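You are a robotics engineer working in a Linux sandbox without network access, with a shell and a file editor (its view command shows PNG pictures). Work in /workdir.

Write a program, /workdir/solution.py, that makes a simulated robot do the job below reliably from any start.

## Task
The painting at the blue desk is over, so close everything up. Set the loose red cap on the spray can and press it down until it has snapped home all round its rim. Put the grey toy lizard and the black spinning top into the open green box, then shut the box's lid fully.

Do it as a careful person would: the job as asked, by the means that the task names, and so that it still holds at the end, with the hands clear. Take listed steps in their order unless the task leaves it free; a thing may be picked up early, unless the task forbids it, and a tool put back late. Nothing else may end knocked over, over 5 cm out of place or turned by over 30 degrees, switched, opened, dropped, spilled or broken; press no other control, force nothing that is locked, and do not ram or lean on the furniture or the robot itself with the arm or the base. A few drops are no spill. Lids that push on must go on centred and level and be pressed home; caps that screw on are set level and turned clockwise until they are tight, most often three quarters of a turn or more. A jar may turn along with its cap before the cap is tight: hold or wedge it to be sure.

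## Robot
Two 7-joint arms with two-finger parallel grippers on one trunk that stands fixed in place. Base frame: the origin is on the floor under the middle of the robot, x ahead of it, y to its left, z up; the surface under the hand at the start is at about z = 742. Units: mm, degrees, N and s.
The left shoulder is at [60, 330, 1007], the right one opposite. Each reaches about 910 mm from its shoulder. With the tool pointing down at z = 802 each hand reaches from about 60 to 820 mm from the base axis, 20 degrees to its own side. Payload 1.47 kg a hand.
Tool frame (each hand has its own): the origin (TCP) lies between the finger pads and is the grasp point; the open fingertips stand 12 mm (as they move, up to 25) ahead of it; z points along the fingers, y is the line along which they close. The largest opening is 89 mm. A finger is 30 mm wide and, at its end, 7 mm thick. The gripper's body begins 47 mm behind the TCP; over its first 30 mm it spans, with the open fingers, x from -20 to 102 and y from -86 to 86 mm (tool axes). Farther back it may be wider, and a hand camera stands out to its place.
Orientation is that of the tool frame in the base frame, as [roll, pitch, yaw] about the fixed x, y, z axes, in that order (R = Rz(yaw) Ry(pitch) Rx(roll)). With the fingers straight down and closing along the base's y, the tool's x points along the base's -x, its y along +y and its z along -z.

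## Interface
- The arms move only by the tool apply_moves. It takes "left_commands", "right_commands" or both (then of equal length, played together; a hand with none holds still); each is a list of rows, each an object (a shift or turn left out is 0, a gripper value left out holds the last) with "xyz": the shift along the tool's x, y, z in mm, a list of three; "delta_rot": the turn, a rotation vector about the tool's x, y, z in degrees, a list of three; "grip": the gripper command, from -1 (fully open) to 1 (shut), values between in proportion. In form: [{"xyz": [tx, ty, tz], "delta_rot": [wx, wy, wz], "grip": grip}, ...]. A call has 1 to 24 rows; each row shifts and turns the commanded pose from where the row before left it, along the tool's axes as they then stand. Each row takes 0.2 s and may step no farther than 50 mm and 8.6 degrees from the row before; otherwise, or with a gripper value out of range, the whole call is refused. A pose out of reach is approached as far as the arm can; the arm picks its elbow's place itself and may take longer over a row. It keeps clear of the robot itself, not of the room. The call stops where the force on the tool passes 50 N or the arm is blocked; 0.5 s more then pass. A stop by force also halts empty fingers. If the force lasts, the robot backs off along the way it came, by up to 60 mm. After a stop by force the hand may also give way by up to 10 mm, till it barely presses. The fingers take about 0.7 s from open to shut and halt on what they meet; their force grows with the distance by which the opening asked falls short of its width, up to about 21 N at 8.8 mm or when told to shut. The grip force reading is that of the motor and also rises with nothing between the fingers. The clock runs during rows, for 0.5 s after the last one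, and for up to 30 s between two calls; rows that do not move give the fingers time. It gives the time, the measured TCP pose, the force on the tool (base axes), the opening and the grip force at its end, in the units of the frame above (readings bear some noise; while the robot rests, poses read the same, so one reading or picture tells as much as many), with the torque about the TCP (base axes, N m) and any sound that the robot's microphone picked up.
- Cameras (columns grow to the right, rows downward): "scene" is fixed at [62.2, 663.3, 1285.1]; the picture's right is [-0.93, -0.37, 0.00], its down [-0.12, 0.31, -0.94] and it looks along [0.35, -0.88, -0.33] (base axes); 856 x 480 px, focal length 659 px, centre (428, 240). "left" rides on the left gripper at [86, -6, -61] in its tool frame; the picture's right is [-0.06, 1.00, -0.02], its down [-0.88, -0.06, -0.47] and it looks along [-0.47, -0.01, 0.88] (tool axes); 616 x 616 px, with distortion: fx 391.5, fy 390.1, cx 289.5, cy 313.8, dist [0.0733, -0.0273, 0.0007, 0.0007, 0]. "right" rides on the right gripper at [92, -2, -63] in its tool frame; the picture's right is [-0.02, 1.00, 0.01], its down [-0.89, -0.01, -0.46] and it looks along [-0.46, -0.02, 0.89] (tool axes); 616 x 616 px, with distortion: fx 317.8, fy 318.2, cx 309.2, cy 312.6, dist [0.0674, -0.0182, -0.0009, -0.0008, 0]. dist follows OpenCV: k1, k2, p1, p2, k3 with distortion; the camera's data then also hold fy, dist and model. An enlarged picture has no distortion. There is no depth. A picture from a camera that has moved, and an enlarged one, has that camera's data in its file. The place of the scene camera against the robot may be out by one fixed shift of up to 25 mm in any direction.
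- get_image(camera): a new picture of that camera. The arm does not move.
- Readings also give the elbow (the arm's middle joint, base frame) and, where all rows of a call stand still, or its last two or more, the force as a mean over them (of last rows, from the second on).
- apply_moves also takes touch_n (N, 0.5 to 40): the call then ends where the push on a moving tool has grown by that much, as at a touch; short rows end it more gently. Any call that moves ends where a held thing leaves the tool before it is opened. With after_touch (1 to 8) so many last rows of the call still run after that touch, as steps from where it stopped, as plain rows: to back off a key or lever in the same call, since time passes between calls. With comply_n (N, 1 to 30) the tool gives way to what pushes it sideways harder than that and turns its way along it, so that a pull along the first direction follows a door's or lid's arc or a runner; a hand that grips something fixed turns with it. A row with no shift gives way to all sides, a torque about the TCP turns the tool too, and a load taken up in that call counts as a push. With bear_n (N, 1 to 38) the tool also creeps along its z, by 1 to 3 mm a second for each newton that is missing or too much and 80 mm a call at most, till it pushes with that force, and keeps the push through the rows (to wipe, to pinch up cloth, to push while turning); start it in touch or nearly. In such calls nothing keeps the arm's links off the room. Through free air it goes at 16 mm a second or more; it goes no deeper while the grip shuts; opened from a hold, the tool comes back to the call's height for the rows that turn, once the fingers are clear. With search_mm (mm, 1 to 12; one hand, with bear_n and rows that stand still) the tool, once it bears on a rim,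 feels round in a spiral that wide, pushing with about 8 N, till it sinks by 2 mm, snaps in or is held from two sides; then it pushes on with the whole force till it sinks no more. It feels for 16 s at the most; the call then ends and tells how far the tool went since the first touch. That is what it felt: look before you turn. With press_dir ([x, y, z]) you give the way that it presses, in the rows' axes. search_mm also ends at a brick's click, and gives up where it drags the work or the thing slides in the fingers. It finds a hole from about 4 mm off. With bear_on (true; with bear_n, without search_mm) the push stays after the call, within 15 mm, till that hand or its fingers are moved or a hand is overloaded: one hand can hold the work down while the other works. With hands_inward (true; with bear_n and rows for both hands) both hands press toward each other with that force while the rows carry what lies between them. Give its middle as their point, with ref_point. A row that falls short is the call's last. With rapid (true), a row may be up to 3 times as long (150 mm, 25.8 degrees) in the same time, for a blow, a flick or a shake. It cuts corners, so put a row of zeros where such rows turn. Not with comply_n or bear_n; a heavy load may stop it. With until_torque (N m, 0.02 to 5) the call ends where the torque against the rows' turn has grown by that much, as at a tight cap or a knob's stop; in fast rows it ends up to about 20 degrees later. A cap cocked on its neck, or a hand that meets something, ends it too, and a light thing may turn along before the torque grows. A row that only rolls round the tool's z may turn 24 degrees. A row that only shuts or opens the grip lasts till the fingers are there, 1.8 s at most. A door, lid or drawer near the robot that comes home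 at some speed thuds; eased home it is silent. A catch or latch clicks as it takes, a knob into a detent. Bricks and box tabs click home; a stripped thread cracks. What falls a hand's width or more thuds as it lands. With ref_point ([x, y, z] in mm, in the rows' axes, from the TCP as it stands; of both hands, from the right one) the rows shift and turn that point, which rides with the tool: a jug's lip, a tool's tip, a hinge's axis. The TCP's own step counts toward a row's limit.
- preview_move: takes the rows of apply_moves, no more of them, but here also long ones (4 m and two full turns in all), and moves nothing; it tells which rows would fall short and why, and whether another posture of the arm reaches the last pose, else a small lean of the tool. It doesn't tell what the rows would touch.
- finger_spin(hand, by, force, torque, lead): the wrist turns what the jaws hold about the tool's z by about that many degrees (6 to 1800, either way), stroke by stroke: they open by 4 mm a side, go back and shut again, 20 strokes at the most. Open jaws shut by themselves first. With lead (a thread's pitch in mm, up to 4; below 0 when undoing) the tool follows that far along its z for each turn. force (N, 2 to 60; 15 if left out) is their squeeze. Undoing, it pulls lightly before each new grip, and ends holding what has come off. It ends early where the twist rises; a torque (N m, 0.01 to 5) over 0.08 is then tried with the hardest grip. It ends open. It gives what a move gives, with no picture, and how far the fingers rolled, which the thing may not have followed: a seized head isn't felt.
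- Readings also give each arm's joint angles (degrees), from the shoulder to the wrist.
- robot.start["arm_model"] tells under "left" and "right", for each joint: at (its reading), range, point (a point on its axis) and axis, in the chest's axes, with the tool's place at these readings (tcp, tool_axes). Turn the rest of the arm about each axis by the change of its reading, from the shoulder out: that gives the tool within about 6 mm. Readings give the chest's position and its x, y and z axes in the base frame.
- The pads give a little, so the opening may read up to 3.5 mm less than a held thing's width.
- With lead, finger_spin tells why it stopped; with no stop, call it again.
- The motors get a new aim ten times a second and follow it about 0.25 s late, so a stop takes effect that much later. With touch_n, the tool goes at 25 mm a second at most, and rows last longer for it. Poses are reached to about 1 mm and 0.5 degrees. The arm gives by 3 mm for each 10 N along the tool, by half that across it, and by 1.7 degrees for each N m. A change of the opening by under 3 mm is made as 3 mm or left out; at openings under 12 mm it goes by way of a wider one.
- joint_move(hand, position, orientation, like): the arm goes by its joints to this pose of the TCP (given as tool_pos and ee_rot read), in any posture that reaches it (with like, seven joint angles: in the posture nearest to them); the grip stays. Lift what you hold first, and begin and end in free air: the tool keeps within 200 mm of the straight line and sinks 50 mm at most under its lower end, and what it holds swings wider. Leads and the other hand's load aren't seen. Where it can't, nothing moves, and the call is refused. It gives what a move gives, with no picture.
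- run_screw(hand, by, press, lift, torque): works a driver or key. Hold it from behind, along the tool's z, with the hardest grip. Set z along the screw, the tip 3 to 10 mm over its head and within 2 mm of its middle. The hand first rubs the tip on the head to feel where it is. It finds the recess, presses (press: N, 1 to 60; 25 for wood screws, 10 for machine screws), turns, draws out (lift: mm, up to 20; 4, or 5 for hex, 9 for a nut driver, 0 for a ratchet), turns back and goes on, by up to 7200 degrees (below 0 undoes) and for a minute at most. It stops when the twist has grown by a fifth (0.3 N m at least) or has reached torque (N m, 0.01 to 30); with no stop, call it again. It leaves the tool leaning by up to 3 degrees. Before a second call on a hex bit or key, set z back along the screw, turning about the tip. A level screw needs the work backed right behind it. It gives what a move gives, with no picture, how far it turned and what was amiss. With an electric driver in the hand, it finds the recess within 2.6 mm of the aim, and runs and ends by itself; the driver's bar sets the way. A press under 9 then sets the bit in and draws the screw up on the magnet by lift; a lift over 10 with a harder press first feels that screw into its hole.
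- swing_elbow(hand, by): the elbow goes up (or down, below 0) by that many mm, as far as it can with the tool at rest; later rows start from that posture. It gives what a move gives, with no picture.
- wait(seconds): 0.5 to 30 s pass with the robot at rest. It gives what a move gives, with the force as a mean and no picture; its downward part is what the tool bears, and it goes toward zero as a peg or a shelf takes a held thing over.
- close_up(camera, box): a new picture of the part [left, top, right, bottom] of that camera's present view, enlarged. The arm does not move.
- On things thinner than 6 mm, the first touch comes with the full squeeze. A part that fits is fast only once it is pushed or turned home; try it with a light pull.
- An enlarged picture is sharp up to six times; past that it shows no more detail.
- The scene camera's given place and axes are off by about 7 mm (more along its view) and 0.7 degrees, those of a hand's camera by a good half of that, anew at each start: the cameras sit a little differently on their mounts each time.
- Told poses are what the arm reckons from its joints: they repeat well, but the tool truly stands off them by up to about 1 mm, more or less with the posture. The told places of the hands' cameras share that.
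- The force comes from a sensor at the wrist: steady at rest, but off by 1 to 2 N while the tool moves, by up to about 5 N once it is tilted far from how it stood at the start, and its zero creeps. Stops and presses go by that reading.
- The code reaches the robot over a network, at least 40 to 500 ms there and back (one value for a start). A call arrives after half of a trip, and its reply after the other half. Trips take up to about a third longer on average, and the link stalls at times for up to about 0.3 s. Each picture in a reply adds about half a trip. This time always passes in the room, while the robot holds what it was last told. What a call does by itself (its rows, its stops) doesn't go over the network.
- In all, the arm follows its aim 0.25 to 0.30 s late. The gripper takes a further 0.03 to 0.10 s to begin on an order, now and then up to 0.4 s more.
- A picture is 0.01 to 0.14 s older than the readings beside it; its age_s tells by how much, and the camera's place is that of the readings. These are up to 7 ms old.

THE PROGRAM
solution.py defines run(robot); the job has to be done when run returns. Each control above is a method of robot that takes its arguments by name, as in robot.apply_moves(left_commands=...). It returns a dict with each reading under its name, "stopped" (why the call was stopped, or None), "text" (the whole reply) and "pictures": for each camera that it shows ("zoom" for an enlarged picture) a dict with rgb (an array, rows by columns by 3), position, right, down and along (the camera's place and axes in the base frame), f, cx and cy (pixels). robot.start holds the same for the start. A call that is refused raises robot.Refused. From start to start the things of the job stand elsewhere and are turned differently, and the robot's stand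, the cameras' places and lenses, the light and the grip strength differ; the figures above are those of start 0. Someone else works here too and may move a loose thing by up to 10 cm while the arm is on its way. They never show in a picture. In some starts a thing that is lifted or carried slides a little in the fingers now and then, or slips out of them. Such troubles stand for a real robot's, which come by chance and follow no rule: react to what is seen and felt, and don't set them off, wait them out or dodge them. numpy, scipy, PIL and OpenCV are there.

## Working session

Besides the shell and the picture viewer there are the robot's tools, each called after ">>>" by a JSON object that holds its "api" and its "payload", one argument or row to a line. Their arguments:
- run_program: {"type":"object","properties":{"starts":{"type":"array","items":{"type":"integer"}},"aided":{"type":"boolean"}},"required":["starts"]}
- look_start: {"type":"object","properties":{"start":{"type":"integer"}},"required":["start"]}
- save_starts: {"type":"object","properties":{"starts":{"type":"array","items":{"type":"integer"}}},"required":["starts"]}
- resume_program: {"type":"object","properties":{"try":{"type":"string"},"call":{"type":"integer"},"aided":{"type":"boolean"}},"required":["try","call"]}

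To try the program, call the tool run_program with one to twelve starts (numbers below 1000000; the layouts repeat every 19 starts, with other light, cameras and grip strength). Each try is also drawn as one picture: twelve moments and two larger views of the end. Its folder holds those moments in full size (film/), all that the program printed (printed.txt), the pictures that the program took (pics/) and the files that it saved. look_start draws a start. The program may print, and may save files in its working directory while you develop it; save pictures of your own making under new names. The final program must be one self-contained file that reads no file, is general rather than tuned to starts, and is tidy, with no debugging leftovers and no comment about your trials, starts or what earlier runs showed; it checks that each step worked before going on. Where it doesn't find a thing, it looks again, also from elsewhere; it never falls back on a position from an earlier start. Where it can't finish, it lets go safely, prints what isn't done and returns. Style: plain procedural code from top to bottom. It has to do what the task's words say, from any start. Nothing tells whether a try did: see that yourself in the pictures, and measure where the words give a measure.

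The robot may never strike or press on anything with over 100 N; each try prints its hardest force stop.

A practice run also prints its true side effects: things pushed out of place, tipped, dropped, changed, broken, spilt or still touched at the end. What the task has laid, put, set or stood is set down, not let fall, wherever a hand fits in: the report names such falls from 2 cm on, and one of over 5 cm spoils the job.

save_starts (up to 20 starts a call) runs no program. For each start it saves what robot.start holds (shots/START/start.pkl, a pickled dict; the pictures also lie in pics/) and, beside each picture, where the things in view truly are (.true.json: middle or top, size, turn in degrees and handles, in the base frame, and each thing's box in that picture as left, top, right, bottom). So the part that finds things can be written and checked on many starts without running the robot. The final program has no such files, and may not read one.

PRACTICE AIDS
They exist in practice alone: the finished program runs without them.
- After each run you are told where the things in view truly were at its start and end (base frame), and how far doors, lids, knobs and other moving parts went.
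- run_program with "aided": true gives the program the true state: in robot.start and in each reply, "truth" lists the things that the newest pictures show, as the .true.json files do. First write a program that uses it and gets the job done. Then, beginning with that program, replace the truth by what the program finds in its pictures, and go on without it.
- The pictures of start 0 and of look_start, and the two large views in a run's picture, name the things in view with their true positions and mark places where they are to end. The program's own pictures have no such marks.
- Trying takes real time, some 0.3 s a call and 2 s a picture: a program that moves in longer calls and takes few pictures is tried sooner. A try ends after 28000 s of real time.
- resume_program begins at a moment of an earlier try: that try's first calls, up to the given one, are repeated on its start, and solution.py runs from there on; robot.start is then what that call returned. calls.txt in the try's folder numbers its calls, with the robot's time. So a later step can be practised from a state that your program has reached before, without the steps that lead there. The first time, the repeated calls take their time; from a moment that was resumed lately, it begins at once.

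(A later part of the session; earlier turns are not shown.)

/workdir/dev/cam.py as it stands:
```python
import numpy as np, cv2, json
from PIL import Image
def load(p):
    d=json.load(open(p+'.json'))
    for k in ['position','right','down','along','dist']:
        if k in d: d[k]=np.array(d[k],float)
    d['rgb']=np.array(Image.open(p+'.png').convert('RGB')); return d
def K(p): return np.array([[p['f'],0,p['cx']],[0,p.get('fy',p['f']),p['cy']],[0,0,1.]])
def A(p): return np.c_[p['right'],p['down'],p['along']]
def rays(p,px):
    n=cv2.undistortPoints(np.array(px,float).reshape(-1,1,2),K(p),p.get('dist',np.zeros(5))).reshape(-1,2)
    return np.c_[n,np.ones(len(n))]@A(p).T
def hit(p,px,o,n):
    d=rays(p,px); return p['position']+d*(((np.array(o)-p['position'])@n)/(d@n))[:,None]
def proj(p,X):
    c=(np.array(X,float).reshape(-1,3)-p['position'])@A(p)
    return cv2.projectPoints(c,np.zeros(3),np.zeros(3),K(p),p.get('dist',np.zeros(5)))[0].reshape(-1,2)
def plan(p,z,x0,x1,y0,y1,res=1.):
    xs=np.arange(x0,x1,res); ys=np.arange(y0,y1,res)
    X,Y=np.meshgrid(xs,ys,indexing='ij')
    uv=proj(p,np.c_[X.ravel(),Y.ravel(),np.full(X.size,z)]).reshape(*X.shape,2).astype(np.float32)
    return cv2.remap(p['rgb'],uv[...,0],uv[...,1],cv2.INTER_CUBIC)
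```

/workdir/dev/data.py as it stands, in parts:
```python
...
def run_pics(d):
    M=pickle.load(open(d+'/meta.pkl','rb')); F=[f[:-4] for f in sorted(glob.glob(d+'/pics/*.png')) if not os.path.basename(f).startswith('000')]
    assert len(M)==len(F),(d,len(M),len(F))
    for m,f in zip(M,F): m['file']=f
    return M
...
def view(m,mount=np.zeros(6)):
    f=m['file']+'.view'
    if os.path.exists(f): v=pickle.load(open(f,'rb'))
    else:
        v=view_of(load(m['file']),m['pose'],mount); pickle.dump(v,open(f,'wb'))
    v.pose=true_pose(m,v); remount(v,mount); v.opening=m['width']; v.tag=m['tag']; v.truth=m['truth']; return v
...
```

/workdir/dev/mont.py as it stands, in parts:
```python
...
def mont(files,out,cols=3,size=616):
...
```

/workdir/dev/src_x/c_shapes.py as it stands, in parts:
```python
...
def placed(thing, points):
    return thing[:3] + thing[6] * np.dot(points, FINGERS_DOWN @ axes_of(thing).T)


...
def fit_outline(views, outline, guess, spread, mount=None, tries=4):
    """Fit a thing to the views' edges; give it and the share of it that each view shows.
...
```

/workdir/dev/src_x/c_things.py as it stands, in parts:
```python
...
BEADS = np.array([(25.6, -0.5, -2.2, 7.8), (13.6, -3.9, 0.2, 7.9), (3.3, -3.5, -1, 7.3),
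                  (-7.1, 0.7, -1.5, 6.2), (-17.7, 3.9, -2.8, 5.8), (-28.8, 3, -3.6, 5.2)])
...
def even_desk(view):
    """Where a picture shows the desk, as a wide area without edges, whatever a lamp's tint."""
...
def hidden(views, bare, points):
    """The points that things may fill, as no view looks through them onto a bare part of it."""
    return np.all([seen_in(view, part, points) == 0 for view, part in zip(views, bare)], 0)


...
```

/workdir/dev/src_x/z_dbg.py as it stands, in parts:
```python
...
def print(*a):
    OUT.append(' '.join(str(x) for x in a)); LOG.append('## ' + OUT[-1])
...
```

>>> {"api": "run_program", "payload": {
  "starts": [75,70,74,79,71,73],
  "aided": true
}}

```text
start 75: the program ran to its end; ended at 1066 s after 589 calls; force stops 0; side effects: none; picture: runs/045_start75/film.png
truly, at the start (base frame, mm): spray can middle [315.0, 164.0, 839.0], turned 138.0 degrees; toy lizard middle [656.0, -469.0, 759.0], turned -86.0 degrees; green parts box inside top [378.0, -165.0, 758.0], turned -96.0 degrees; spinning top middle [658.0, -324.0, 780.0], turned -41.0 degrees; green parts box lid middle [428.0, -170.0, 934.0], turned to 109.2 degrees (shut 0.0, open 112.0); spool feeder lid middle [654.0, -12.0, 946.0], turned to -0.0 degrees (shut 0.0, open 72.0); lid middle [406.0, 86.0, 778.0], turned -67.0 degrees; gantry lead middle [502.0, 235.0, 834.0]; filament spool middle [667.0, 32.0, 877.0], turned -3.0 degrees; filament spool middle [671.0, 120.0, 877.0], turned 176.0 degrees; filament spool middle [663.0, -56.0, 877.0], turned -3.0 degrees; green parts box middle [376.0, -165.0, 815.0], turned -96.0 degrees; open printer preheat button middle [376.0, 264.0, 780.0], slid to -0.0 (shut 0.0, open 3.0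); spool feeder dry button middle [501.0, -202.0, 789.0], slid to -0.0 (shut 0.0, open 3.0); filament spool middle [659.0, -144.0, 877.0], turned -3.0 degrees; open printer stop button middle [377.0, 292.0, 780.0], slid to -0.0 (shut 0.0, open 3.0)
truly, at the end (base frame, mm): spray can middle [315.0, 162.0, 839.0], turned 139.0 degrees; green parts box lid middle [380.0, -166.0, 861.0], turned to -0.0 degrees (shut 0.0, open 112.0); lid middle [315.0, 162.0, 918.0], turned -67.0 degrees; green parts box middle [377.0, -165.0, 815.0], turned -96.0 degrees; spool feeder dry button middle [501.0, -202.0, 789.0], slid to -0.0 (shut 0.0, open 3.0); open printer stop button middle [377.0, 292.0, 780.0], slid to -0.0 (shut 0.0, open 3.0); open printer start button middle [378.0, 320.0, 780.0], slid to -0.0 (shut 0.0, open 3.0); open printer preheat button middle [376.0, 264.0, 780.0], slid to -0.0 (shut 0.0, open 3.0); gantry lead middle [502.0, 235.0, 834.0]; open printer next file button middle [379.0, 348.0, 780.0], slid to -0.0 (shut 0.0, open 3.0); open printer power switch middle [382.0, 420.0, 790.0], turned to 50.0 degrees (shut 0.0, open 50.0); filament spool middle [659.0, -144.0, 877.0], turned -3.0 degrees; spool feeder lid middle [654.0, -12.0, 946.0], turned to -0.0 degrees (shut 0.0, open 72.0); open printer gantry middle [617.0, 468.0, 1002.0], slid to -0.0 (shut -112.0, open 100.0); filament spool middle [663.0, -56.0, 877.0], turned -3.0 degrees; spool feeder middle [652.0, -20.0, 818.0], turned -93.0 degrees
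truly, parts that move: green parts box lid turns from 0 (shut) to 112 (open) degrees: 109.2 at the start, -0 to 109.2 on the way, -0 at the end; spool feeder lid turns from 0 (shut) to 72 (open) degrees: -0 at the start, -0 to -0 on the way, -0 at the end; open printer preheat button slides from 0 (shut) to 3 (open) mm: -0 at the start, -0 to -0 on the way, -0 at the end; spool feeder dry button slides from 0 (shut) to 3 (open) mm: -0 at the start, -0 to -0 on the way, -0 at the end; open printer stop button slides from 0 (shut) to 3 (open) mm: -0 at the start, -0 to -0 on the way, -0 at the end; open printer start button slides from 0 (shut) to 3 (open) mm: -0 at the start, -0 to -0 on the way, -0 at the end; open printer next file button slides from 0 (shut) to 3 (open) mm: -0 at the start, -0 to -0 on the way, -0 at the end; open printer power switch turns from 0 (shut) to 50 (open) degrees: 50 at the start, 50 to 50 on the way, 50 at the end

start 70: the program ran to its end; ended at 492 s after 336 calls; force stops 0; side effects: none; picture: runs/045_start70/film.png
truly, at the start (base frame, mm): spray can middle [316.0, 50.0, 831.0], turned -105.0 degrees; toy lizard middle [655.0, -416.0, 742.0], turned -88.0 degrees; green parts box inside top [376.0, -121.0, 740.0], turned -89.0 degrees; spinning top middle [621.0, -267.0, 763.0], turned 30.0 degrees; green parts box lid middle [427.0, -120.0, 911.0], turned to 112.0 degrees (shut 0.0, open 112.0); spool feeder lid middle [649.0, 41.0, 929.0], turned to -0.0 degrees (shut 0.0, open 72.0); lid middle [422.0, 153.0, 764.0], turned -56.0 degrees; filament spool middle [661.0, 85.0, 860.0], turned -1.0 degrees; model tower middle [538.0, -468.0, 770.0], turned -91.0 degrees; gantry lead middle [493.0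, 285.0, 817.0]; filament spool middle [659.0, -3.0, 860.0], turned -1.0 degrees; spool feeder dry button middle [500.0, -152.0, 772.0], slid to -0.0 (shut 0.0, open 3.0); green parts box middle [373.0, -121.0, 796.0], turned -89.0 degrees; filament spool middle [664.0, 173.0, 860.0], turned 178.0 degrees; toy lizard middle [579.0, -394.0, 742.0], turned -31.0 degrees; filament spool middle [657.0, -91.0, 860.0], turned -1.0 degrees
truly, at the end (base frame, mm): spray can middle [318.0, 49.0, 831.0], turned -104.0 degrees; green parts box inside top [378.0, -122.0, 740.0], turned -89.0 degrees; green parts box lid middle [378.0, -122.0, 841.0], turned to -0.0 degrees (shut 0.0, open 112.0); lid middle [318.0, 49.0, 919.0], turned -56.0 degrees; green parts box middle [376.0, -122.0, 796.0], turned -89.0 degrees; spool feeder dry button middle [500.0, -152.0, 772.0], slid to -0.0 (shut 0.0, open 3.0); gantry lead middle [493.0, 285.0, 817.0]; open printer preheat button middle [365.0, 311.0, 763.0], slid to -0.0 (shut 0.0, open 3.0); open printer stop button middle [366.0, 339.0, 763.0], slid to -0.0 (shut 0.0, open 3.0); open printer start button middle [367.0, 367.0, 763.0], slid to -0.0 (shut 0.0, open 3.0); filament spool middle [657.0, -91.0, 860.0], turned -1.0 degrees; open printer next file button middle [367.0, 395.0, 763.0], slid to -0.0 (shut 0.0, open 3.0); spool feeder lid middle [649.0, 41.0, 929.0], turned to -0.0 degrees (shut 0.0, open 72.0); open printer power switch middle [369.0, 467.0, 773.0], turned to 50.0 degrees (shut 0.0, open 50.0); filament spool middle [659.0, -3.0, 860.0], turned -1.0 degrees; filament tube middle [592.0, 535.0, 1162.0]
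truly, parts that move: green parts box lid turns from 0 (shut) to 112 (open) degrees: 112 at the start, -0 to 112 on the way, -0 at the end; spool feeder lid turns from 0 (shut) to 72 (open) degrees: -0 at the start, -0 to -0 on the way, -0 at the end; spool feeder dry button slides from 0 (shut) to 3 (open) mm: -0 at the start, -0 to -0 on the way, -0 at the end; open printer preheat button slides from 0 (shut) to 3 (open) mm: -0 at the start, -0 to -0 on the way, -0 at the end; open printer stop button slides from 0 (shut) to 3 (open) mm: -0 at the start, -0 to -0 on the way, -0 at the end; open printer start button slides from 0 (shut) to 3 (open) mm: -0 at the start, -0 to -0 on the way, -0 at the end; open printer next file button slides from 0 (shut) to 3 (open) mm: -0 at the start, -0 to -0 on the way, -0 at the end; open printer power switch turns from 0 (shut) to 50 (open) degrees: 50 at the start, 50 to 50 on the way, 50 at the end

start 74: the program ran to its end; ended at 608 s after 390 calls; force stops 0; side effects: none; picture: runs/045_start74/film.png
truly, at the start (base frame, mm): spray can middle [262.0, 127.0, 840.0], turned 8.0 degrees; toy lizard middle [642.0, -393.0, 755.0], turned -71.0 degrees; green parts box inside top [350.0, -100.0, 753.0], turned -93.0 degrees; spinning top middle [641.0, -241.0, 776.0], turned -155.0 degrees; green parts box lid middle [402.0, -103.0, 927.0], turned to 112.0 degrees (shut 0.0, open 112.0); spool feeder lid middle [615.0, 63.0, 942.0], turned to -0.0 degrees (shut 0.0, open 72.0); filament spool middle [629.0, -68.0, 872.0], turned 1.0 degrees; filament spool middle [626.0, 108.0, 872.0], turned 1.0 degrees; lid middle [403.0, 185.0, 775.0], turned -69.0 degrees; gantry lead middle [448.0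, 300.0, 829.0]; filament spool middle [624.0, 196.0, 872.0], turned -180.0 degrees; filament spool middle [627.0, 20.0, 872.0], turned 1.0 degrees; spool feeder dry button middle [475.0, -136.0, 784.0], slid to -0.0 (shut 0.0, open 3.0); green parts box middle [347.0, -100.0, 810.0], turned -93.0 degrees; spool feeder middle [614.0, 55.0, 813.0], turned -89.0 degrees; model tower middle [525.0, -449.0, 782.0], turned -89.0 degrees
truly, at the end (base frame, mm): spray can middle [262.0, 127.0, 840.0], turned 8.0 degrees; green parts box inside top [352.0, -99.0, 753.0], turned -93.0 degrees; green parts box lid middle [352.0, -99.0, 855.0], turned to -0.0 degrees (shut 0.0, open 112.0); lid middle [262.0, 127.0, 925.0], turned -70.0 degrees; green parts box middle [349.0, -99.0, 810.0], turned -93.0 degrees; gantry lead middle [448.0, 300.0, 829.0]; spool feeder dry button middle [475.0, -136.0, 784.0], slid to -0.0 (shut 0.0, open 3.0); open printer preheat button middle [320.0, 321.0, 775.0], slid to -0.0 (shut 0.0, open 3.0); open printer stop button middle [319.0, 349.0, 775.0], slid to -0.0 (shut 0.0, open 3.0); open printer start button middle [319.0, 377.0, 775.0], slid to -0.0 (shut 0.0, open 3.0); open printer next file button middle [318.0, 405.0, 775.0], slid to -0.0 (shut 0.0, open 3.0); filament spool middle [629.0, -68.0, 872.0], turned 1.0 degrees; spool feeder lid middle [615.0, 63.0, 942.0], turned to -0.0 degrees (shut 0.0, open 72.0); open printer gantry middle [548.0, 540.0, 997.0], slid to -0.0 (shut -112.0, open 100.0); filament tube middle [536.0, 555.0, 1174.0]; open printer power switch middle [316.0, 477.0, 785.0], turned to 50.0 degrees (shut 0.0, open 50.0)
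truly, parts that move: green parts box lid turns from 0 (shut) to 112 (open) degrees: 112 at the start, -0 to 112 on the way, -0 at the end; spool feeder lid turns from 0 (shut) to 72 (open) degrees: -0 at the start, -0 to -0 on the way, -0 at the end; spool feeder dry button slides from 0 (shut) to 3 (open) mm: -0 at the start, -0 to -0 on the way, -0 at the end; open printer preheat button slides from 0 (shut) to 3 (open) mm: -0 at the start, -0 to -0 on the way, -0 at the end; open printer stop button slides from 0 (shut) to 3 (open) mm: -0 at the start, -0 to -0 on the way, -0 at the end; open printer start button slides from 0 (shut) to 3 (open) mm: -0 at the start, -0 to -0 on the way, -0 at the end; open printer next file button slides from 0 (shut) to 3 (open) mm: -0 at the start, -0 to -0 on the way, -0 at the end; open printer gantry slides from -112 (shut) to 100 (open) mm: -0 at the start, -0 to -0 on the way, -0 at the end

start 79: the program ran to its end; ended at 493 s after 331 calls; force stops 0; side effects: none; picture: runs/045_start79/film.png
truly, at the start (base frame, mm): spray can middle [386.0, 51.0, 828.0], turned -16.0 degrees; toy lizard middle [690.0, -372.0, 746.0], turned -81.0 degrees; green parts box inside top [383.0, -106.0, 744.0], turned -94.0 degrees; spinning top middle [653.0, -213.0, 767.0], turned 104.0 degrees; green parts box lid middle [436.0, -110.0, 922.0], turned to 112.0 degrees (shut 0.0, open 112.0); spool feeder lid middle [643.0, 87.0, 933.0], turned to -0.0 degrees (shut 0.0, open 72.0); model tower middle [523.0, -432.0, 773.0], turned -80.0 degrees; filament spool middle [657.0, 45.0, 863.0], turned 3.0 degrees; filament spool middle [652.0, 133.0, 863.0], turned 3.0 degrees; green parts box middle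 [380.0, -105.0, 802.0], turned -94.0 degrees; spool feeder dry button middle [511.0, -117.0, 775.0], slid to -0.0 (shut 0.0, open 3.0); filament spool middle [662.0, -43.0, 863.0], turned 3.0 degrees; filament spool middle [647.0, 220.0, 863.0], turned -178.0 degrees; toy lizard middle [609.0, -352.0, 746.0], turned -27.0 degrees; model tree middle [575.0, -473.0, 777.0], turned -40.0 degrees; black tray middle [553.0, -477.0, 766.0], turned -80.0 degrees
truly, at the end (base frame, mm): spray can middle [387.0, 51.0, 828.0], turned -18.0 degrees; toy lizard middle [381.0, -93.0, 750.0], turned -157.0 degrees; green parts box inside top [383.0, -106.0, 744.0], turned -94.0 degrees; spinning top middle [385.0, -134.0, 767.0], turned 13.0 degrees; green parts box lid middle [383.0, -106.0, 849.0], turned to -0.0 degrees (shut 0.0, open 112.0); lid middle [387.0, 51.0, 911.0], turned -31.0 degrees; green parts box middle [381.0, -105.0, 802.0], turned -94.0 degrees; spool feeder dry button middle [511.0, -117.0, 775.0], slid to -0.0 (shut 0.0, open 3.0); gantry lead middle [462.0, 321.0, 820.0]; open printer preheat button middle [338.0, 334.0, 766.0], slid to -0.0 (shut 0.0, open 3.0); open printer stop button middle [337.0, 362.0, 766.0], slid to -0.0 (shut 0.0, open 3.0); open printer start button middle [335.0, 390.0, 766.0], slid to -0.0 (shut 0.0, open 3.0); open printer next file button middle [333.0, 418.0, 766.0], slid to -0.0 (shut 0.0, open 3.0); filament spool middle [662.0, -43.0, 863.0], turned 3.0 degrees; spool feeder lid middle [643.0, 87.0, 933.0], turned to -0.0 degrees (shut 0.0, open 72.0); open printer power switch middle [329.0, 490.0, 777.0], turned to 50.0 degrees (shut 0.0, open 50.0)
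truly, parts that move: green parts box lid turns from 0 (shut) to 112 (open) degrees: 112 at the start, 0 to 112 on the way, -0 at the end; spool feeder lid turns from 0 (shut) to 72 (open) degrees: -0 at the start, -0 to -0 on the way, -0 at the end; spool feeder dry button slides from 0 (shut) to 3 (open) mm: -0 at the start, -0 to -0 on the way, -0 at the end; open printer preheat button slides from 0 (shut) to 3 (open) mm: -0 at the start, -0 to -0 on the way, -0 at the end; open printer stop button slides from 0 (shut) to 3 (open) mm: -0 at the start, -0 to -0 on the way, -0 at the end; open printer start button slides from 0 (shut) to 3 (open) mm: -0 at the start, -0 to -0 on the way, -0 at the end; open printer next file button slides from 0 (shut) to 3 (open) mm: -0 at the start, -0 to -0 on the way, -0 at the end; open printer power switch turns from 0 (shut) to 50 (open) degrees: 50 at the start, 50 to 50 on the way, 50 at the end

start 71: the program ran to its end; ended at 582 s after 372 calls; force stops 0; side effects: none; picture: runs/045_start71/film.png
truly, at the start (base frame, mm): spray can middle [374.0, 219.0, 830.0], turned -70.0 degrees; toy lizard middle [790.0, -313.0, 752.0], turned -64.0 degrees; green parts box inside top [469.0, -55.0, 751.0], turned -78.0 degrees; spinning top middle [759.0, -176.0, 773.0], turned -49.0 degrees; green parts box lid middle [515.0, -45.0, 921.0], turned to 108.4 degrees (shut 0.0, open 112.0); model tower middle [662.0, -376.0, 780.0], turned -109.0 degrees; model tower middle [633.0, -466.0, 780.0], turned -29.0 degrees; model tree middle [688.0, -435.0, 784.0], turned -69.0 degrees; black tray middle [667.0, -428.0, 773.0], turned -109.0 degrees; lid middle [517.0, 198.0, 771.0], turned -56.0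 degrees; toy lizard middle [711.0, -309.0, 752.0], turned -24.0 degrees; gantry lead middle [534.0, 356.0, 827.0]; spool feeder dry button middle [602.0, -79.0, 782.0], slid to -0.0 (shut 0.0, open 3.0); brass nozzle middle [748.0, -225.0, 755.0], turned -92.0 degrees; open printer preheat button middle [409.0, 363.0, 773.0], slid to -0.0 (shut 0.0, open 3.0); spool feeder lid middle [725.0, 131.0, 939.0], turned to -0.0 degrees (shut 0.0, open 72.0)
truly, at the end (base frame, mm): spray can middle [376.0, 218.0, 830.0], turned -69.0 degrees; green parts box inside top [471.0, -54.0, 751.0], turned -78.0 degrees; green parts box lid middle [471.0, -54.0, 850.0], turned to -0.0 degrees (shut 0.0, open 112.0); lid middle [376.0, 218.0, 907.0], turned -55.0 degrees; green parts box middle [468.0, -55.0, 806.0], turned -78.0 degrees; spool feeder dry button middle [602.0, -79.0, 782.0], slid to -0.0 (shut 0.0, open 3.0); open printer preheat button middle [409.0, 363.0, 773.0], slid to -0.0 (shut 0.0, open 3.0); open printer stop button middle [406.0, 391.0, 773.0], slid to -0.0 (shut 0.0, open 3.0); gantry lead middle [534.0, 356.0, 827.0]; filament spool middle [750.0, 2.0, 870.0], turned 6.0 degrees; open printer start button middle [403.0, 419.0, 773.0], slid to -0.0 (shut 0.0, open 3.0); spool feeder lid middle [725.0, 131.0, 939.0], turned to -0.0 degrees (shut 0.0, open 72.0); open printer next file button middle [400.0, 447.0, 773.0], slid to -0.0 (shut 0.0, open 3.0); filament spool middle [741.0, 89.0, 870.0], turned 6.0 degrees; open printer power switch middle [393.0, 519.0, 783.0], turned to 50.0 degrees (shut 0.0, open 50.0); spool feeder middle [725.0, 123.0, 811.0], turned -84.0 degrees
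truly, parts that move: green parts box lid turns from 0 (shut) to 112 (open) degrees: 108.4 at the start, -0 to 108.4 on the way, -0 at the end; spool feeder dry button slides from 0 (shut) to 3 (open) mm: -0 at the start, -0 to -0 on the way, -0 at the end; open printer preheat button slides from 0 (shut) to 3 (open) mm: -0 at the start, -0 to -0 on the way, -0 at the end; spool feeder lid turns from 0 (shut) to 72 (open) degrees: -0 at the start, -0 to -0 on the way, -0 at the end; open printer stop button slides from 0 (shut) to 3 (open) mm: -0 at the start, -0 to -0 on the way, -0 at the end; open printer start button slides from 0 (shut) to 3 (open) mm: -0 at the start, -0 to -0 on the way, -0 at the end; open printer next file button slides from 0 (shut) to 3 (open) mm: -0 at the start, -0 to -0 on the way, -0 at the end; open printer power switch turns from 0 (shut) to 50 (open) degrees: 50 at the start, 50 to 50 on the way, 50 at the end

start 73: the program ran to its end; ended at 1146 s after 674 calls; force stops 0; side effects: none; picture: runs/045_start73/film.png
truly, at the start (base frame, mm): spray can middle [310.0, 155.0, 845.0], turned -83.0 degrees; toy lizard middle [730.0, -378.0, 758.0], turned -83.0 degrees; green parts box inside top [427.0, -107.0, 756.0], turned -87.0 degrees; spinning top middle [738.0, -240.0, 779.0], turned 23.0 degrees; green parts box lid middle [477.0, -105.0, 925.0], turned to 112.0 degrees (shut 0.0, open 112.0); spool feeder lid middle [688.0, 74.0, 945.0], turned to -0.0 degrees (shut 0.0, open 72.0); lid middle [424.0, 156.0, 779.0], turned -121.0 degrees; green parts box middle [425.0, -107.0, 811.0], turned -87.0 degrees; gantry lead middle [514.0, 303.0, 832.0]; filament spool middle [696.0, 120.0,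 875.0], turned 3.0 degrees; filament spool middle [701.0, 32.0, 875.0], turned 3.0 degrees; filament spool middle [691.0, 207.0, 875.0], turned -178.0 degrees; filament spool middle [706.0, -56.0, 875.0], turned 3.0 degrees
truly, at the end (base frame, mm): spray can middle [311.0, 155.0, 845.0], turned -84.0 degrees; toy lizard middle [726.0, -440.0, 758.0], turned -83.0 degrees; green parts box inside top [427.0, -107.0, 756.0], turned -87.0 degrees; spinning top middle [738.0, -240.0, 779.0], turned 23.0 degrees; green parts box lid middle [477.0, -105.0, 925.0], turned to 112.0 degrees (shut 0.0, open 112.0); relief picture middle [793.0, -431.0, 798.0], turned -105.0 degrees; model tree middle [661.0, -488.0, 789.0], turned -46.0 degrees; light bar middle [875.0, -541.0, 884.0], turned -103.0 degrees; model tower middle [617.0, -445.0, 785.0], turned -86.0 degrees; black tray middle [641.0, -490.0, 778.0], turned -86.0 degrees; lid middle [311.0, 155.0, 932.0], turned -123.0 degrees; toy lizard middle [653.0, -365.0, 758.0], turned -27.0 degrees; model tower middle [625.0, -537.0, 785.0], turned -6.0 degrees; light bar button middle [857.0, -537.0, 772.0], slid to -0.0 (shut 0.0, open 3.0); brass nozzle middle [726.0, -293.0, 761.0], turned -90.0 degrees; nozzle tray middle [730.0, -267.0, 767.0], turned -100.0 degrees
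truly, parts that move: green parts box lid turns from 0 (shut) to 112 (open) degrees: 112 at the start, 112 to 112 on the way, 112 at the end; spool feeder lid turns from 0 (shut) to 72 (open) degrees: -0 at the start, -0 to -0 on the way, -0 at the end; open printer preheat button slides from 0 (shut) to 3 (open) mm: -0 at the start, -0 to -0 on the way, -0 at the end; open printer stop button slides from 0 (shut) to 3 (open) mm: -0 at the start, -0 to -0 on the way, -0 at the end; open printer start button slides from 0 (shut) to 3 (open) mm: -0 at the start, -0 to -0 on the way, -0 at the end; open printer power switch turns from 0 (shut) to 50 (open) degrees: 50 at the start, 50 to 50 on the way, 50 at the end; open printer next file button slides from 0 (shut) to 3 (open) mm: -0 at the start, -0 to -0 on the way, -0 at the end; open printer gantry slides from -112 (shut) to 100 (open) mm: -0 at the start, -0 to -0 on the way, -0 at the end
```

```bash
cd /workdir/dev && python sm.py 045
```

```text
045_start70 Fcap100 Fcan88 G(420,152 y12 l10 w68) cap100 cap100 cap96 L G(315,49 y11 l10 w68) can43! held(0.2 -0.2 -0.9 -0.1 0.3 94) f10.9 p-3.3snap cap86 h9.2 cap88 Fbox84 Fbox90 box77 c0 Fliz83 G(654,-391 y92 l0 w22) liz77 liz67! f5.8 liz56 <<SLIP>>
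   Fbox87 box78 c6 Fbox89 box80 c6 Ftop83 G(621,-267 y75 l10 w50) top85! top73 top60 box63 f11.9 box77 c28 Fbox87 f21.0 p-5.1click box81! <<Done: th>>
045_start71 Fcap100 Fcan87 G(512,195 y28 l30 w61) cap100 cap100 cap85 L(-19,1/-19,1) G(369,216 y27 l30 w60) can48! held(0.4 0.4 -0.4 0.1 0.2 88) f11.9 p-2.3snap cap93 h9.5 cap97! Fbox87 Fbox88 box75 c0 Fliz88 G(777,-317 y26 l0 w69) liz87 liz75! f3.5 liz54 <<so wide a grip does not fit into the box: the toy has to be taken anew>>
   Fbox75 box75 c0 Fliz86 G(495,-236 y130 l0 w22) liz67 liz56 f5.4 liz43 box67 box77 c8 Fbox88 box76 c8 Ftop70 G(758,-174 y75 l10 w50) top86 top75 top65! box76 f8.2 box75 c31 Fbox87 f20.0 p-4.7click box78 <<Done: th>>
045_start73 Fcap100 Fcan83 G(422,156 y44 l0 w68) cap100 cap97 cap100 L G(311,155 y44 l0 w68) can41 held(0.5 0.2 -0.2 -0.2 0.2 100) f9.4 p-5.6snap cap97 h8.6 cap97 Fbox88 Fbox89 box75 c0 Fliz87 G(726,-364 y98 l0 w22) liz82 liz69 liz4 <<the lizard is not where it should be>>
   Fbox81 box72 c0 Fliz84 G(719,-439 y8 l0 w69) liz63 liz30 liz4 <<the lizard is not where it should be>>
   Fbox85 box72 c0 Fliz81 G(719,-439 y188 l0 w69) liz78 liz72 f9.7 <<the fingers do not get round the lizard>>
   Fbox87 box71 c0 Fliz82 G(730,-438 y8 l0 w69) liz77 liz45 liz2 <<the lizard is not where it should be>>
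   Fbox81 box71 c0 Fliz84 G(713,-440 y8 l0 w69) liz64 f2.9 liz27 <<the lizard is not where it should be>>
   Fbox87 box72 c0 Fliz83 G(713,-440 y188 l0 w69) liz71 liz68 f11.1 <<the fingers do not get round the lizard>>
   Fbox76 box72 c0 Fliz81 G(713,-439 y8 l0 w69) liz60 f3.2 liz29 <<the lizard is not where it should be>>
   Fbox86 box71 c0 Fliz83 G(736,-436 y8 l0 w69) liz81 liz63 f2.8 liz3 <<the lizard is not where it should be>>
   <<Not done>>
045_start74 Fcap97 Fcan84 G(400,182 y52 l20 w66) cap100 cap96 cap90 L G(260,125 y52 l20 w66) can43 held(0.4 0 -0.7 0.1 -0 90) f10.3 p-1.9snap cap86 h9.5 cap86 Fbox88 Fbox84 box88 c0 Fliz85 G(640,-391 y20 l0 w69) liz80 liz70! f2.7 liz31 <<so wide a grip does not fit into the box: the toy has to be taken anew>>
   Fbox85 box90 c0 Fliz82 G(370,-287 y130 l0 w22) liz65 liz60 f5.8 liz53 box67 f2.8 box88 c7 Fbox85 box87 c7 Ftop86 G(642,-240 y105 l10 w50) top83! top73 top60 box66 f7.0 box87 c29 Fbox86 f18.9 p-5.3click box86 <<Done: th>>
045_start75 Fcap100 Fcan93 G(404,86 y12 l10 w62) cap100 cap100 cap98 L G(313,164 y12 l10 w62) can50 held(0.2 0.7 -1.3 0.2 -0.4 94) f9.9 p-1.7snap cap90 h9.2 cap86 Fbox86 Fbox89 box80 c0 Fliz90 G(652,-444 y94 l0 w22) liz93 liz0 <<the lizard is not where it should be>>
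   Fbox91 box81 c0 Fliz89 G(617,-536 y2 l0 w69) liz81 liz67 liz6 <<the lizard is not where it should be>>
   Fbox91 box80 c0 Fliz88 G(623,-523 y92 l0 w22) liz84! liz73 f40.5 <<the fingers do not get round the lizard>>
   Fbox87 box81 c0 Fliz91 G(611,-536 y2 l0 w69) liz82 liz65 liz7 <<the lizard is not where it should be>>
   Fbox91 box82 c0 Fliz90 G(623,-512 y92 l0 w22) liz89 liz84 f7.0 liz61 box74 f19.2 box81 c8 Fbox88 box78 c8 Ftop81 G(658,-323 y75 l10 w50) top88 top77! top60! box70 f8.6 box81 c30 Fbox91 f18.2 p-4.8click box82 <<Done: th>>
045_start79 Fcap100 Fcan87 G(415,155 y28 l0 w64) cap100 cap100 cap100 L G(386,50 y48 l0 w64) can41 held(1.3 -0.8 -0.9 -0.3 0.4 94) f10.9 p-5.4snap cap97 h9.9 cap97 Fbox83 Fbox84 box83 c0 Fliz88 G(685,-358 y98 l0 w22) liz92 liz72 f5.2 liz58 box61 f11.8 box81 c7 Fbox86 box82 c7 Ftop80 G(652,-211 y105 l10 w50) top79 top65 top53 box76 f13.0 box86 c28 Fbox84 f17.9 p-4.8click box84 <<Done: th>>
```

```bash
cd /workdir/dev && cat mont.py data.py; python - <<'E'
import pickle,glob
for r in ('045_start73','045_start75'):
    M=pickle.load(open(f'/workdir/runs/{r}/meta.pkl','rb')); P=sorted(glob.glob(f'/workdir/runs/{r}/pics/*.png'))
    print(r,len(M),len(P),P[:4])
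    for i,m in enumerate(M):
        if 'lizard' in m['tag']: print(i,m['call'],m['pose'].round(0),round(m['width']),m['thing'].round(0), m['truth']['grey']['centre'],m['truth']['grey'].get('yaw'))
E
```

```text
import sys
from PIL import Image, ImageDraw
def mont(files,out,cols=3,size=616):
    rows=(len(files)+cols-1)//cols
    M=Image.new('RGB',(size*cols,size*rows))
    for i,f in enumerate(files):
        im=Image.open(f).convert('RGB') if isinstance(f,str) else Image.fromarray(f)
        k=size/max(im.size); im=im.resize((int(im.size[0]*k),int(im.size[1]*k)))
        if isinstance(f,str): ImageDraw.Draw(im).text((3,3),f[-40:],fill=(255,255,0))
        M.paste(im,(size*(i%cols),size*(i//cols)))
    M.save(out)
if __name__=='__main__':
    mont(sys.argv[4:],sys.argv[1],int(sys.argv[2]),int(sys.argv[3]))
import sys,glob,pickle,os,json,time; sys.path.insert(0,'/workdir/dev')
import numpy as np, cv2
from cam import load
from mont import mont
np.set_printoptions(precision=1,suppress=True,linewidth=200)
def run_pics(d):
    M=pickle.load(open(d+'/meta.pkl','rb')); F=[f[:-4] for f in sorted(glob.glob(d+'/pics/*.png')) if not os.path.basename(f).startswith('000')]
    assert len(M)==len(F),(d,len(M),len(F))
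    for m,f in zip(M,F): m['file']=f
    return M
DEBUG=True
for f in sorted(glob.glob('/workdir/src/[abcde]_*.py')):
    if 'truth' not in f and 'task0' not in f: exec(compile(open(f).read(),f,'exec'))
def soften(errors, scale): return np.sign(errors) * scale * np.sqrt(np.log1p((errors / scale) ** 2))
from scipy.optimize import least_squares
_C={}
def view(m,mount=np.zeros(6)):
    f=m['file']+'.view'
    if os.path.exists(f): v=pickle.load(open(f,'rb'))
    else:
        v=view_of(load(m['file']),m['pose'],mount); pickle.dump(v,open(f,'wb'))
    v.pose=true_pose(m,v); remount(v,mount); v.opening=m['width']; v.tag=m['tag']; v.truth=m['truth']; return v
def draw(v,dashes,k=2,size=260,im=None,col=None):
    im=cv2.resize(v.rgb,None,fx=k,fy=k,interpolation=cv2.INTER_CUBIC); im=np.uint8((im/255.)**.7*255)
    q=project(v,dashes.mean(1))*k+(k-1)/2
    for a,g in zip(q,gaps(v,dashes)): cv2.circle(im,tuple(int(x*16) for x in a),20,(0,255,0) if abs(g)<1 else (255,0,255),-1,cv2.LINE_AA,4)
    c=((q.min(0)+q.max(0))/2).astype(int).clip(size,616*k-size)
    return im[c[1]-size:c[1]+size,c[0]-size:c[0]+size].copy()

def true_pose(m,v):
    st=m['file'].split('_start')[1].split('/')[0]; h=m['hand']
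    if int(m['file'].split('runs/')[1][:3])>15: return m['pose']
    if (st,h) not in _C:
        S=pickle.load(open(f'/workdir/shots/{st}/start.pkl','rb')); p=S['pictures'][h]
        R=Rotation.from_euler('xyz',S[h+'_ee_rot'],degrees=True).as_matrix(); A=np.c_[p['right'],p['down'],p['along']]
        _C[st,h]=(np.subtract(S[h+'_tool_pos'],p['position'])@A,A.T@R)
    t,R=_C[st,h]
    return present(SimpleNamespace(read={h+'_tool_pos':v.told_place+v.told_axes@t,h+'_ee_rot':Rotation.from_matrix(v.told_axes@R).as_euler('xyz',degrees=True)}),h)
045_start73 144 147 ['/workdir/runs/045_start73/pics/000_left.png', '/workdir/runs/045_start73/pics/000_right.png', '/workdir/runs/045_start73/pics/000_scene.png', '/workdir/runs/045_start73/pics/008_left.png']
28 207 [ 727. -364.  887.    0.   -0.   98.] 32 [ 728. -376.  757.   -0.    0.   98.    1.] [730.0, -378.0, 758.0] -83.0
29 210 [ 728. -364.  827.   -0.    0.   98.] 32 [ 730. -376.  757.   -0.   -0.   98.    1.] [730.0, -378.0, 758.0] -83.0
30 214 [ 728. -364.  778.   -0.    0.   98.] 32 [ 730. -376.  757.    0.    0.   98.    1.] [726.0, -440.0, 758.0] -83.0
41 259 [ 720. -440.  877.    0.    0.    8.] 79 [ 725. -439.  757.   -0.    0.   98.    1.] [726.0, -440.0, 758.0] -83.0
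42 262 [ 718. -440.  817.   -0.   -0.    8.] 79 [ 725. -439.  758.   -3.   -4.   97.    1.] [726.0, -440.0, 758.0] -83.0
43 266 [ 719. -439.  768.    0.    0.    8.] 79 [ 725. -439.  757.   -4.   -1.   97.    1.] [726.0, -440.0, 758.0] -83.0
54 311 [ 719. -440.  877.    0.    0.  188.] 79 [ 725. -439.  757.   -0.    0.   98.    1.] [726.0, -440.0, 758.0] -83.0
55 314 [ 719. -440.  817.    0.    0.  188.] 79 [ 725. -439.  758.   -2.    2.   97.    1.] [726.0, -440.0, 758.0] -83.0
66 360 [ 732. -438.  877.    0.   -0.    8.] 79 [ 725. -439.  757.   -0.    0.   98.    1.] [726.0, -440.0, 758.0] -83.0
67 363 [ 731. -438.  817.    0.   -0.    8.] 79 [ 725. -439.  757.   -2.   -1.   97.    1.] [726.0, -440.0, 758.0] -83.0
68 368 [ 732. -437.  768.   -0.    0.    8.] 79 [ 726. -439.  757.   -2.   -1.   97.    1.] [726.0, -440.0, 758.0] -83.0
79 414 [ 714. -441.  877.    0.    0.    8.] 79 [ 725. -439.  757.   -0.    0.   98.    1.] [726.0, -440.0, 758.0] -83.0
80 417 [ 712. -441.  818.   -0.   -0.    8.] 80 [ 725. -439.  757.    0.   -8.   98.    1.] [726.0, -440.0, 758.0] -83.0
91 462 [ 730. -438.  877.    0.    0.  188.] 79 [ 725. -439.  757.   -0.    0.   98.    1.] [726.0, -440.0, 758.0] -83.0
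92 465 [ 731. -439.  817.   -0.    0.  188.] 79 [ 725. -439.  756.    1.   -4.   98.    1.] [726.0, -440.0, 758.0] -83.0
93 470 [ 731. -439.  773.    0.   -0.  188.] 79 [ 725. -440.  756.    0.   -0.   98.    1.] [726.0, -440.0, 758.0] -83.0
104 514 [ 712. -440.  877.   -0.    0.  188.] 79 [ 725. -439.  757.   -0.    0.   98.    1.] [726.0, -440.0, 758.0] -83.0
105 517 [ 713. -442.  816.   -0.    0.  188.] 79 [ 725. -439.  757.   -0.   -1.   98.    1.] [726.0, -440.0, 758.0] -83.0
116 566 [ 714. -439.  876.    0.    0.    8.] 79 [ 725. -438.  757.   -0.    0.   98.    1.] [726.0, -440.0, 758.0] -83.0
117 569 [ 711. -441.  818.    0.    0.    8.] 79 [ 725. -439.  756.   -0.   -6.   98.    1.] [726.0, -440.0, 758.0] -83.0
128 613 [ 737. -437.  877.    0.    0.    8.] 79 [ 725. -438.  757.   -0.    0.   98.    1.] [726.0, -440.0, 758.0] -83.0
129 616 [ 737. -437.  817.    0.    0.    8.] 79 [ 726. -439.  758.   -3.   -2.   97.    1.] [726.0, -440.0, 758.0] -83.0
130 620 [ 739. -437.  768.    0.    0.    8.] 79 [ 726. -439.  757.   -3.    3.   97.    1.] [726.0, -440.0, 758.0] -83.0
141 664 [ 737. -436.  878.    0.    0.  188.] 79 [ 725. -439.  757.   -0.    0.   98.    1.] [726.0, -440.0, 758.0] -83.0
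142 667 [ 738. -437.  816.   -0.   -0.  188.] 79 [ 725. -439.  757.   -1.    1.   98.    1.] [726.0, -440.0, 758.0] -83.0
143 673 [ 738. -438.  768.   -0.    0.  188.] 79 [ 725. -440.  757.   -1.    1.   98.    1.] [726.0, -440.0, 758.0] -83.0
045_start75 115 118 ['/workdir/runs/045_start75/pics/000_left.png', '/workdir/runs/045_start75/pics/000_right.png', '/workdir/runs/045_start75/pics/000_scene.png', '/workdir/runs/045_start75/pics/011_left.png']
28 209 [ 652. -444.  890.   -0.   -0.   94.] 32 [ 654. -468.  759.   -0.    0.   94.    1.] [656.0, -469.0, 759.0] -86.0
29 212 [ 652. -444.  828.    0.    0.   94.] 32 [ 655. -469.  758.   -1.   -1.   95.    1.] [625.0, -537.0, 759.0] -88.0
40 258 [ 617. -536.  879.    0.    0.    2.] 79 [ 623. -536.  759.   -0.    0.   92.    1.] [625.0, -537.0, 759.0] -88.0
41 261 [ 618. -537.  818.    0.    0.    2.] 79 [ 624. -537.  758.   -1.   -0.   92.    1.] [625.0, -537.0, 759.0] -88.0
42 266 [ 618. -538.  770.    0.    0.    2.] 79 [ 624. -537.  758.   -1.   -0.   92.    1.] [625.0, -537.0, 759.0] -88.0
53 310 [ 624. -536.  878.    0.   -0.    2.] 79 [ 624. -535.  759.   -0.    0.   92.    1.] [625.0, -537.0, 759.0] -88.0
54 313 [ 625. -536.  818.   -0.   -0.    2.] 79 [ 624. -537.  758.   -1.   -1.   92.    1.] [625.0, -537.0, 759.0] -88.0
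55 317 [ 624. -538.  770.    0.    0.    2.] 79 [ 624. -537.  758.   -1.   -1.   92.    1.] [625.0, -537.0, 759.0] -88.0
66 362 [ 623. -523.  890.    0.   -0.   92.] 32 [ 624. -535.  759.   -0.    0.   92.    1.] [625.0, -537.0, 759.0] -88.0
67 365 [ 624. -525.  829.    0.    0.   92.] 32 [ 624. -537.  758.   -1.   -1.   92.    1.] [625.0, -537.0, 759.0] -88.0
78 413 [ 611. -536.  880.   -0.   -0.    2.] 79 [ 623. -536.  759.   -0.    0.   92.    1.] [625.0, -537.0, 759.0] -88.0
79 416 [ 612. -537.  817.    0.    0.    2.] 79 [ 624. -537.  758.   -1.   -1.   92.    1.] [625.0, -537.0, 759.0] -88.0
80 421 [ 612. -536.  770.   -0.   -0.    2.] 79 [ 624. -537.  758.   -1.   -1.   92.    1.] [625.0, -537.0, 759.0] -88.0
91 465 [ 624. -513.  889.    0.    0.   92.] 32 [ 624. -536.  759.   -0.    0.   92.    1.] [625.0, -537.0, 759.0] -88.0
92 468 [ 622. -512.  828.    0.    0.   92.] 32 [ 624. -537.  758.   -1.   -1.   92.    1.] [625.0, -537.0, 759.0] -88.0
93 474 [ 623. -513.  786.   -0.    0.   92.] 32 [ 624. -537.  758.   -1.   -1.   92.    1.] [625.0, -537.0, 759.0] -88.0
```

```bash
cd /workdir/dev && python - <<'E'
from data import *
A=run_pics('/workdir/runs/045_start73'); B=run_pics('/workdir/runs/045_start75')
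mont([A[i]['file']+'.png' for i in (39,41,43,55,93,80)]+[B[i]['file']+'.png' for i in (38,42,67)],'m.png',3,520)
E
```

```text
(no output)
```

View /workdir/dev/m.png

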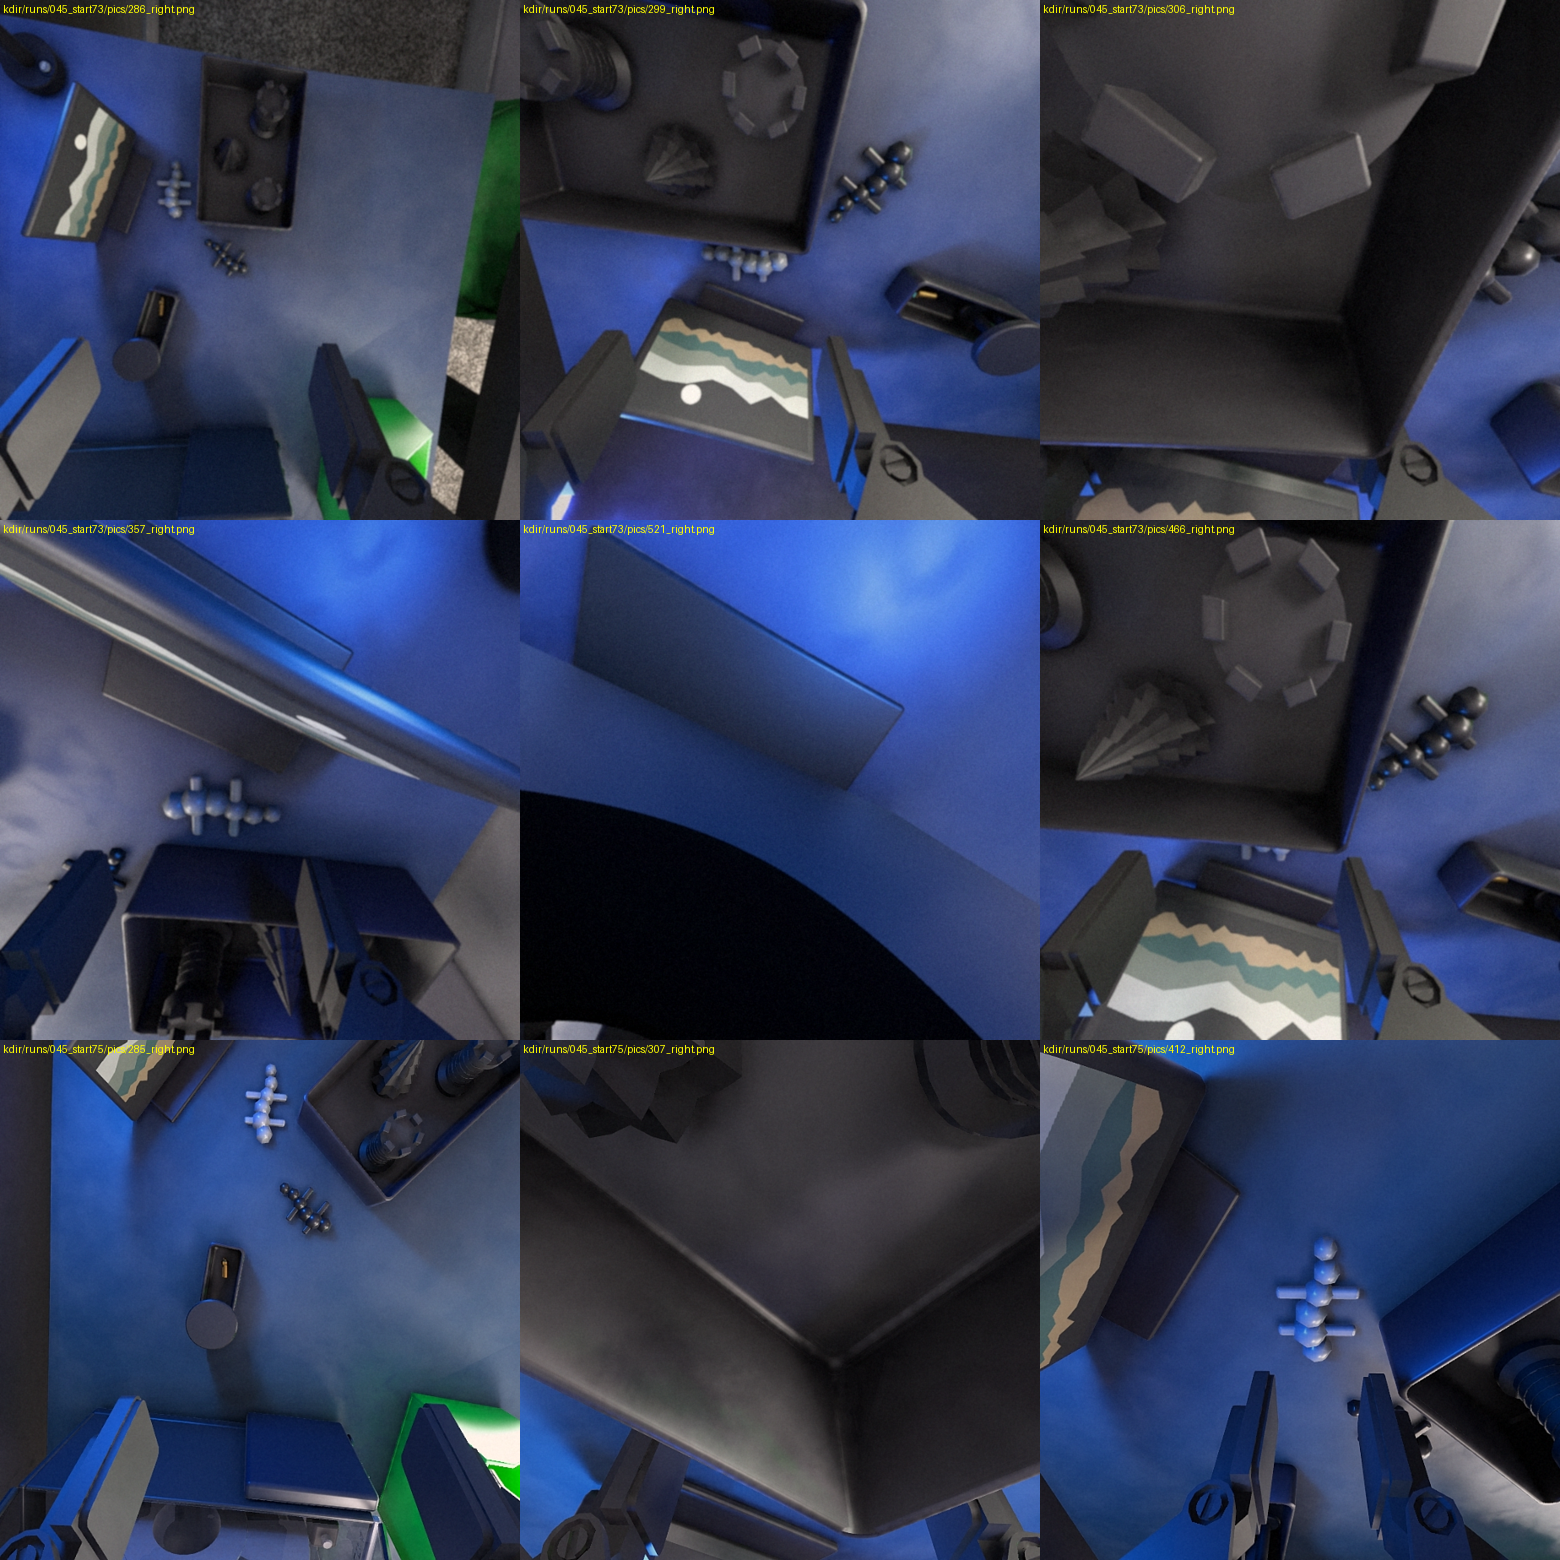

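```bash
cd /workdir/dev && export OMP_NUM_THREADS=1 && cat > t_scr.py <<'E'
from data import *
for d in sorted(glob.glob('/workdir/runs/04[5-9]*')+glob.glob('/workdir/runs/03[0-4]*')+glob.glob('/workdir/runs/02[5-9]*')):
    try: M=run_pics(d)
    except Exception: continue
    for i,m in enumerate(M):
        if m['tag'].endswith(':lizard') and m.get('thing') is not None:
            v=view(m,m['mount']); t=m['thing']
            _,s=fit_outline([v],lizard_outline,t,[2,2,1,0,0,1,0],tries=8)
            if s[0]<.36:
                h=hidden([v],[even_desk(v)],placed(t,BEADS[:,:3])).mean()
                print(d[-11:],i,int(m['pose'][2]-m['desk']),int(m['width']),'share',int(s[0]*100),'hidden',round(h,2),'moved',int(np.linalg.norm(t[:2]-m['truth']['grey']['centre'][:2])))
E
time python t_scr.py
```

```text
025_start33 41 22 25 share 4 hidden 0.0 moved 75
025_start33 62 129 47 share 22 hidden 1.0 moved 181
025_start33 72 128 48 share 23 hidden 1.0 moved 180
025_start33 82 129 25 share 34 hidden 1.0 moved 181
025_start33 83 72 25 share 20 hidden 1.0 moved 183
025_start33 93 130 24 share 16 hidden 1.0 moved 181
025_start33 103 130 48 share 17 hidden 1.0 moved 180
025_start33 113 128 48 share 23 hidden 1.0 moved 181
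025_start33 123 129 48 share 21 hidden 1.0 moved 181
025_start38 28 67 48 share 9 hidden 0.17 moved 53
031_start53 30 24 32 share 10 hidden 0.5 moved 59
031_start54 29 73 32 share 21 hidden 0.5 moved 31
031_start54 42 13 78 share 12 hidden 1.0 moved 2
045_start73 30 24 32 share 4 hidden 0.0 moved 64
045_start73 42 64 78 share 30 hidden 1.0 moved 1
045_start73 43 15 78 share 4 hidden 1.0 moved 1
045_start73 68 15 78 share 2 hidden 1.0 moved 0
045_start73 80 64 79 share 27 hidden 1.0 moved 1
045_start73 93 19 78 share 7 hidden 1.0 moved 1
045_start73 117 65 78 share 29 hidden 1.0 moved 1
045_start73 130 15 78 share 3 hidden 1.0 moved 0
045_start73 143 15 79 share 0 hidden 0.0 moved 0
045_start74 30 15 78 share 31 hidden 1.0 moved 1
045_start75 29 73 31 share 0 hidden 0.0 moved 73
045_start75 42 15 78 share 6 hidden 1.0 moved 0
045_start75 55 15 78 share 7 hidden 1.0 moved 0
045_start75 80 14 79 share 7 hidden 1.0 moved 0
real	0m54.598s
user	0m49.983s
sys	0m2.399s
```

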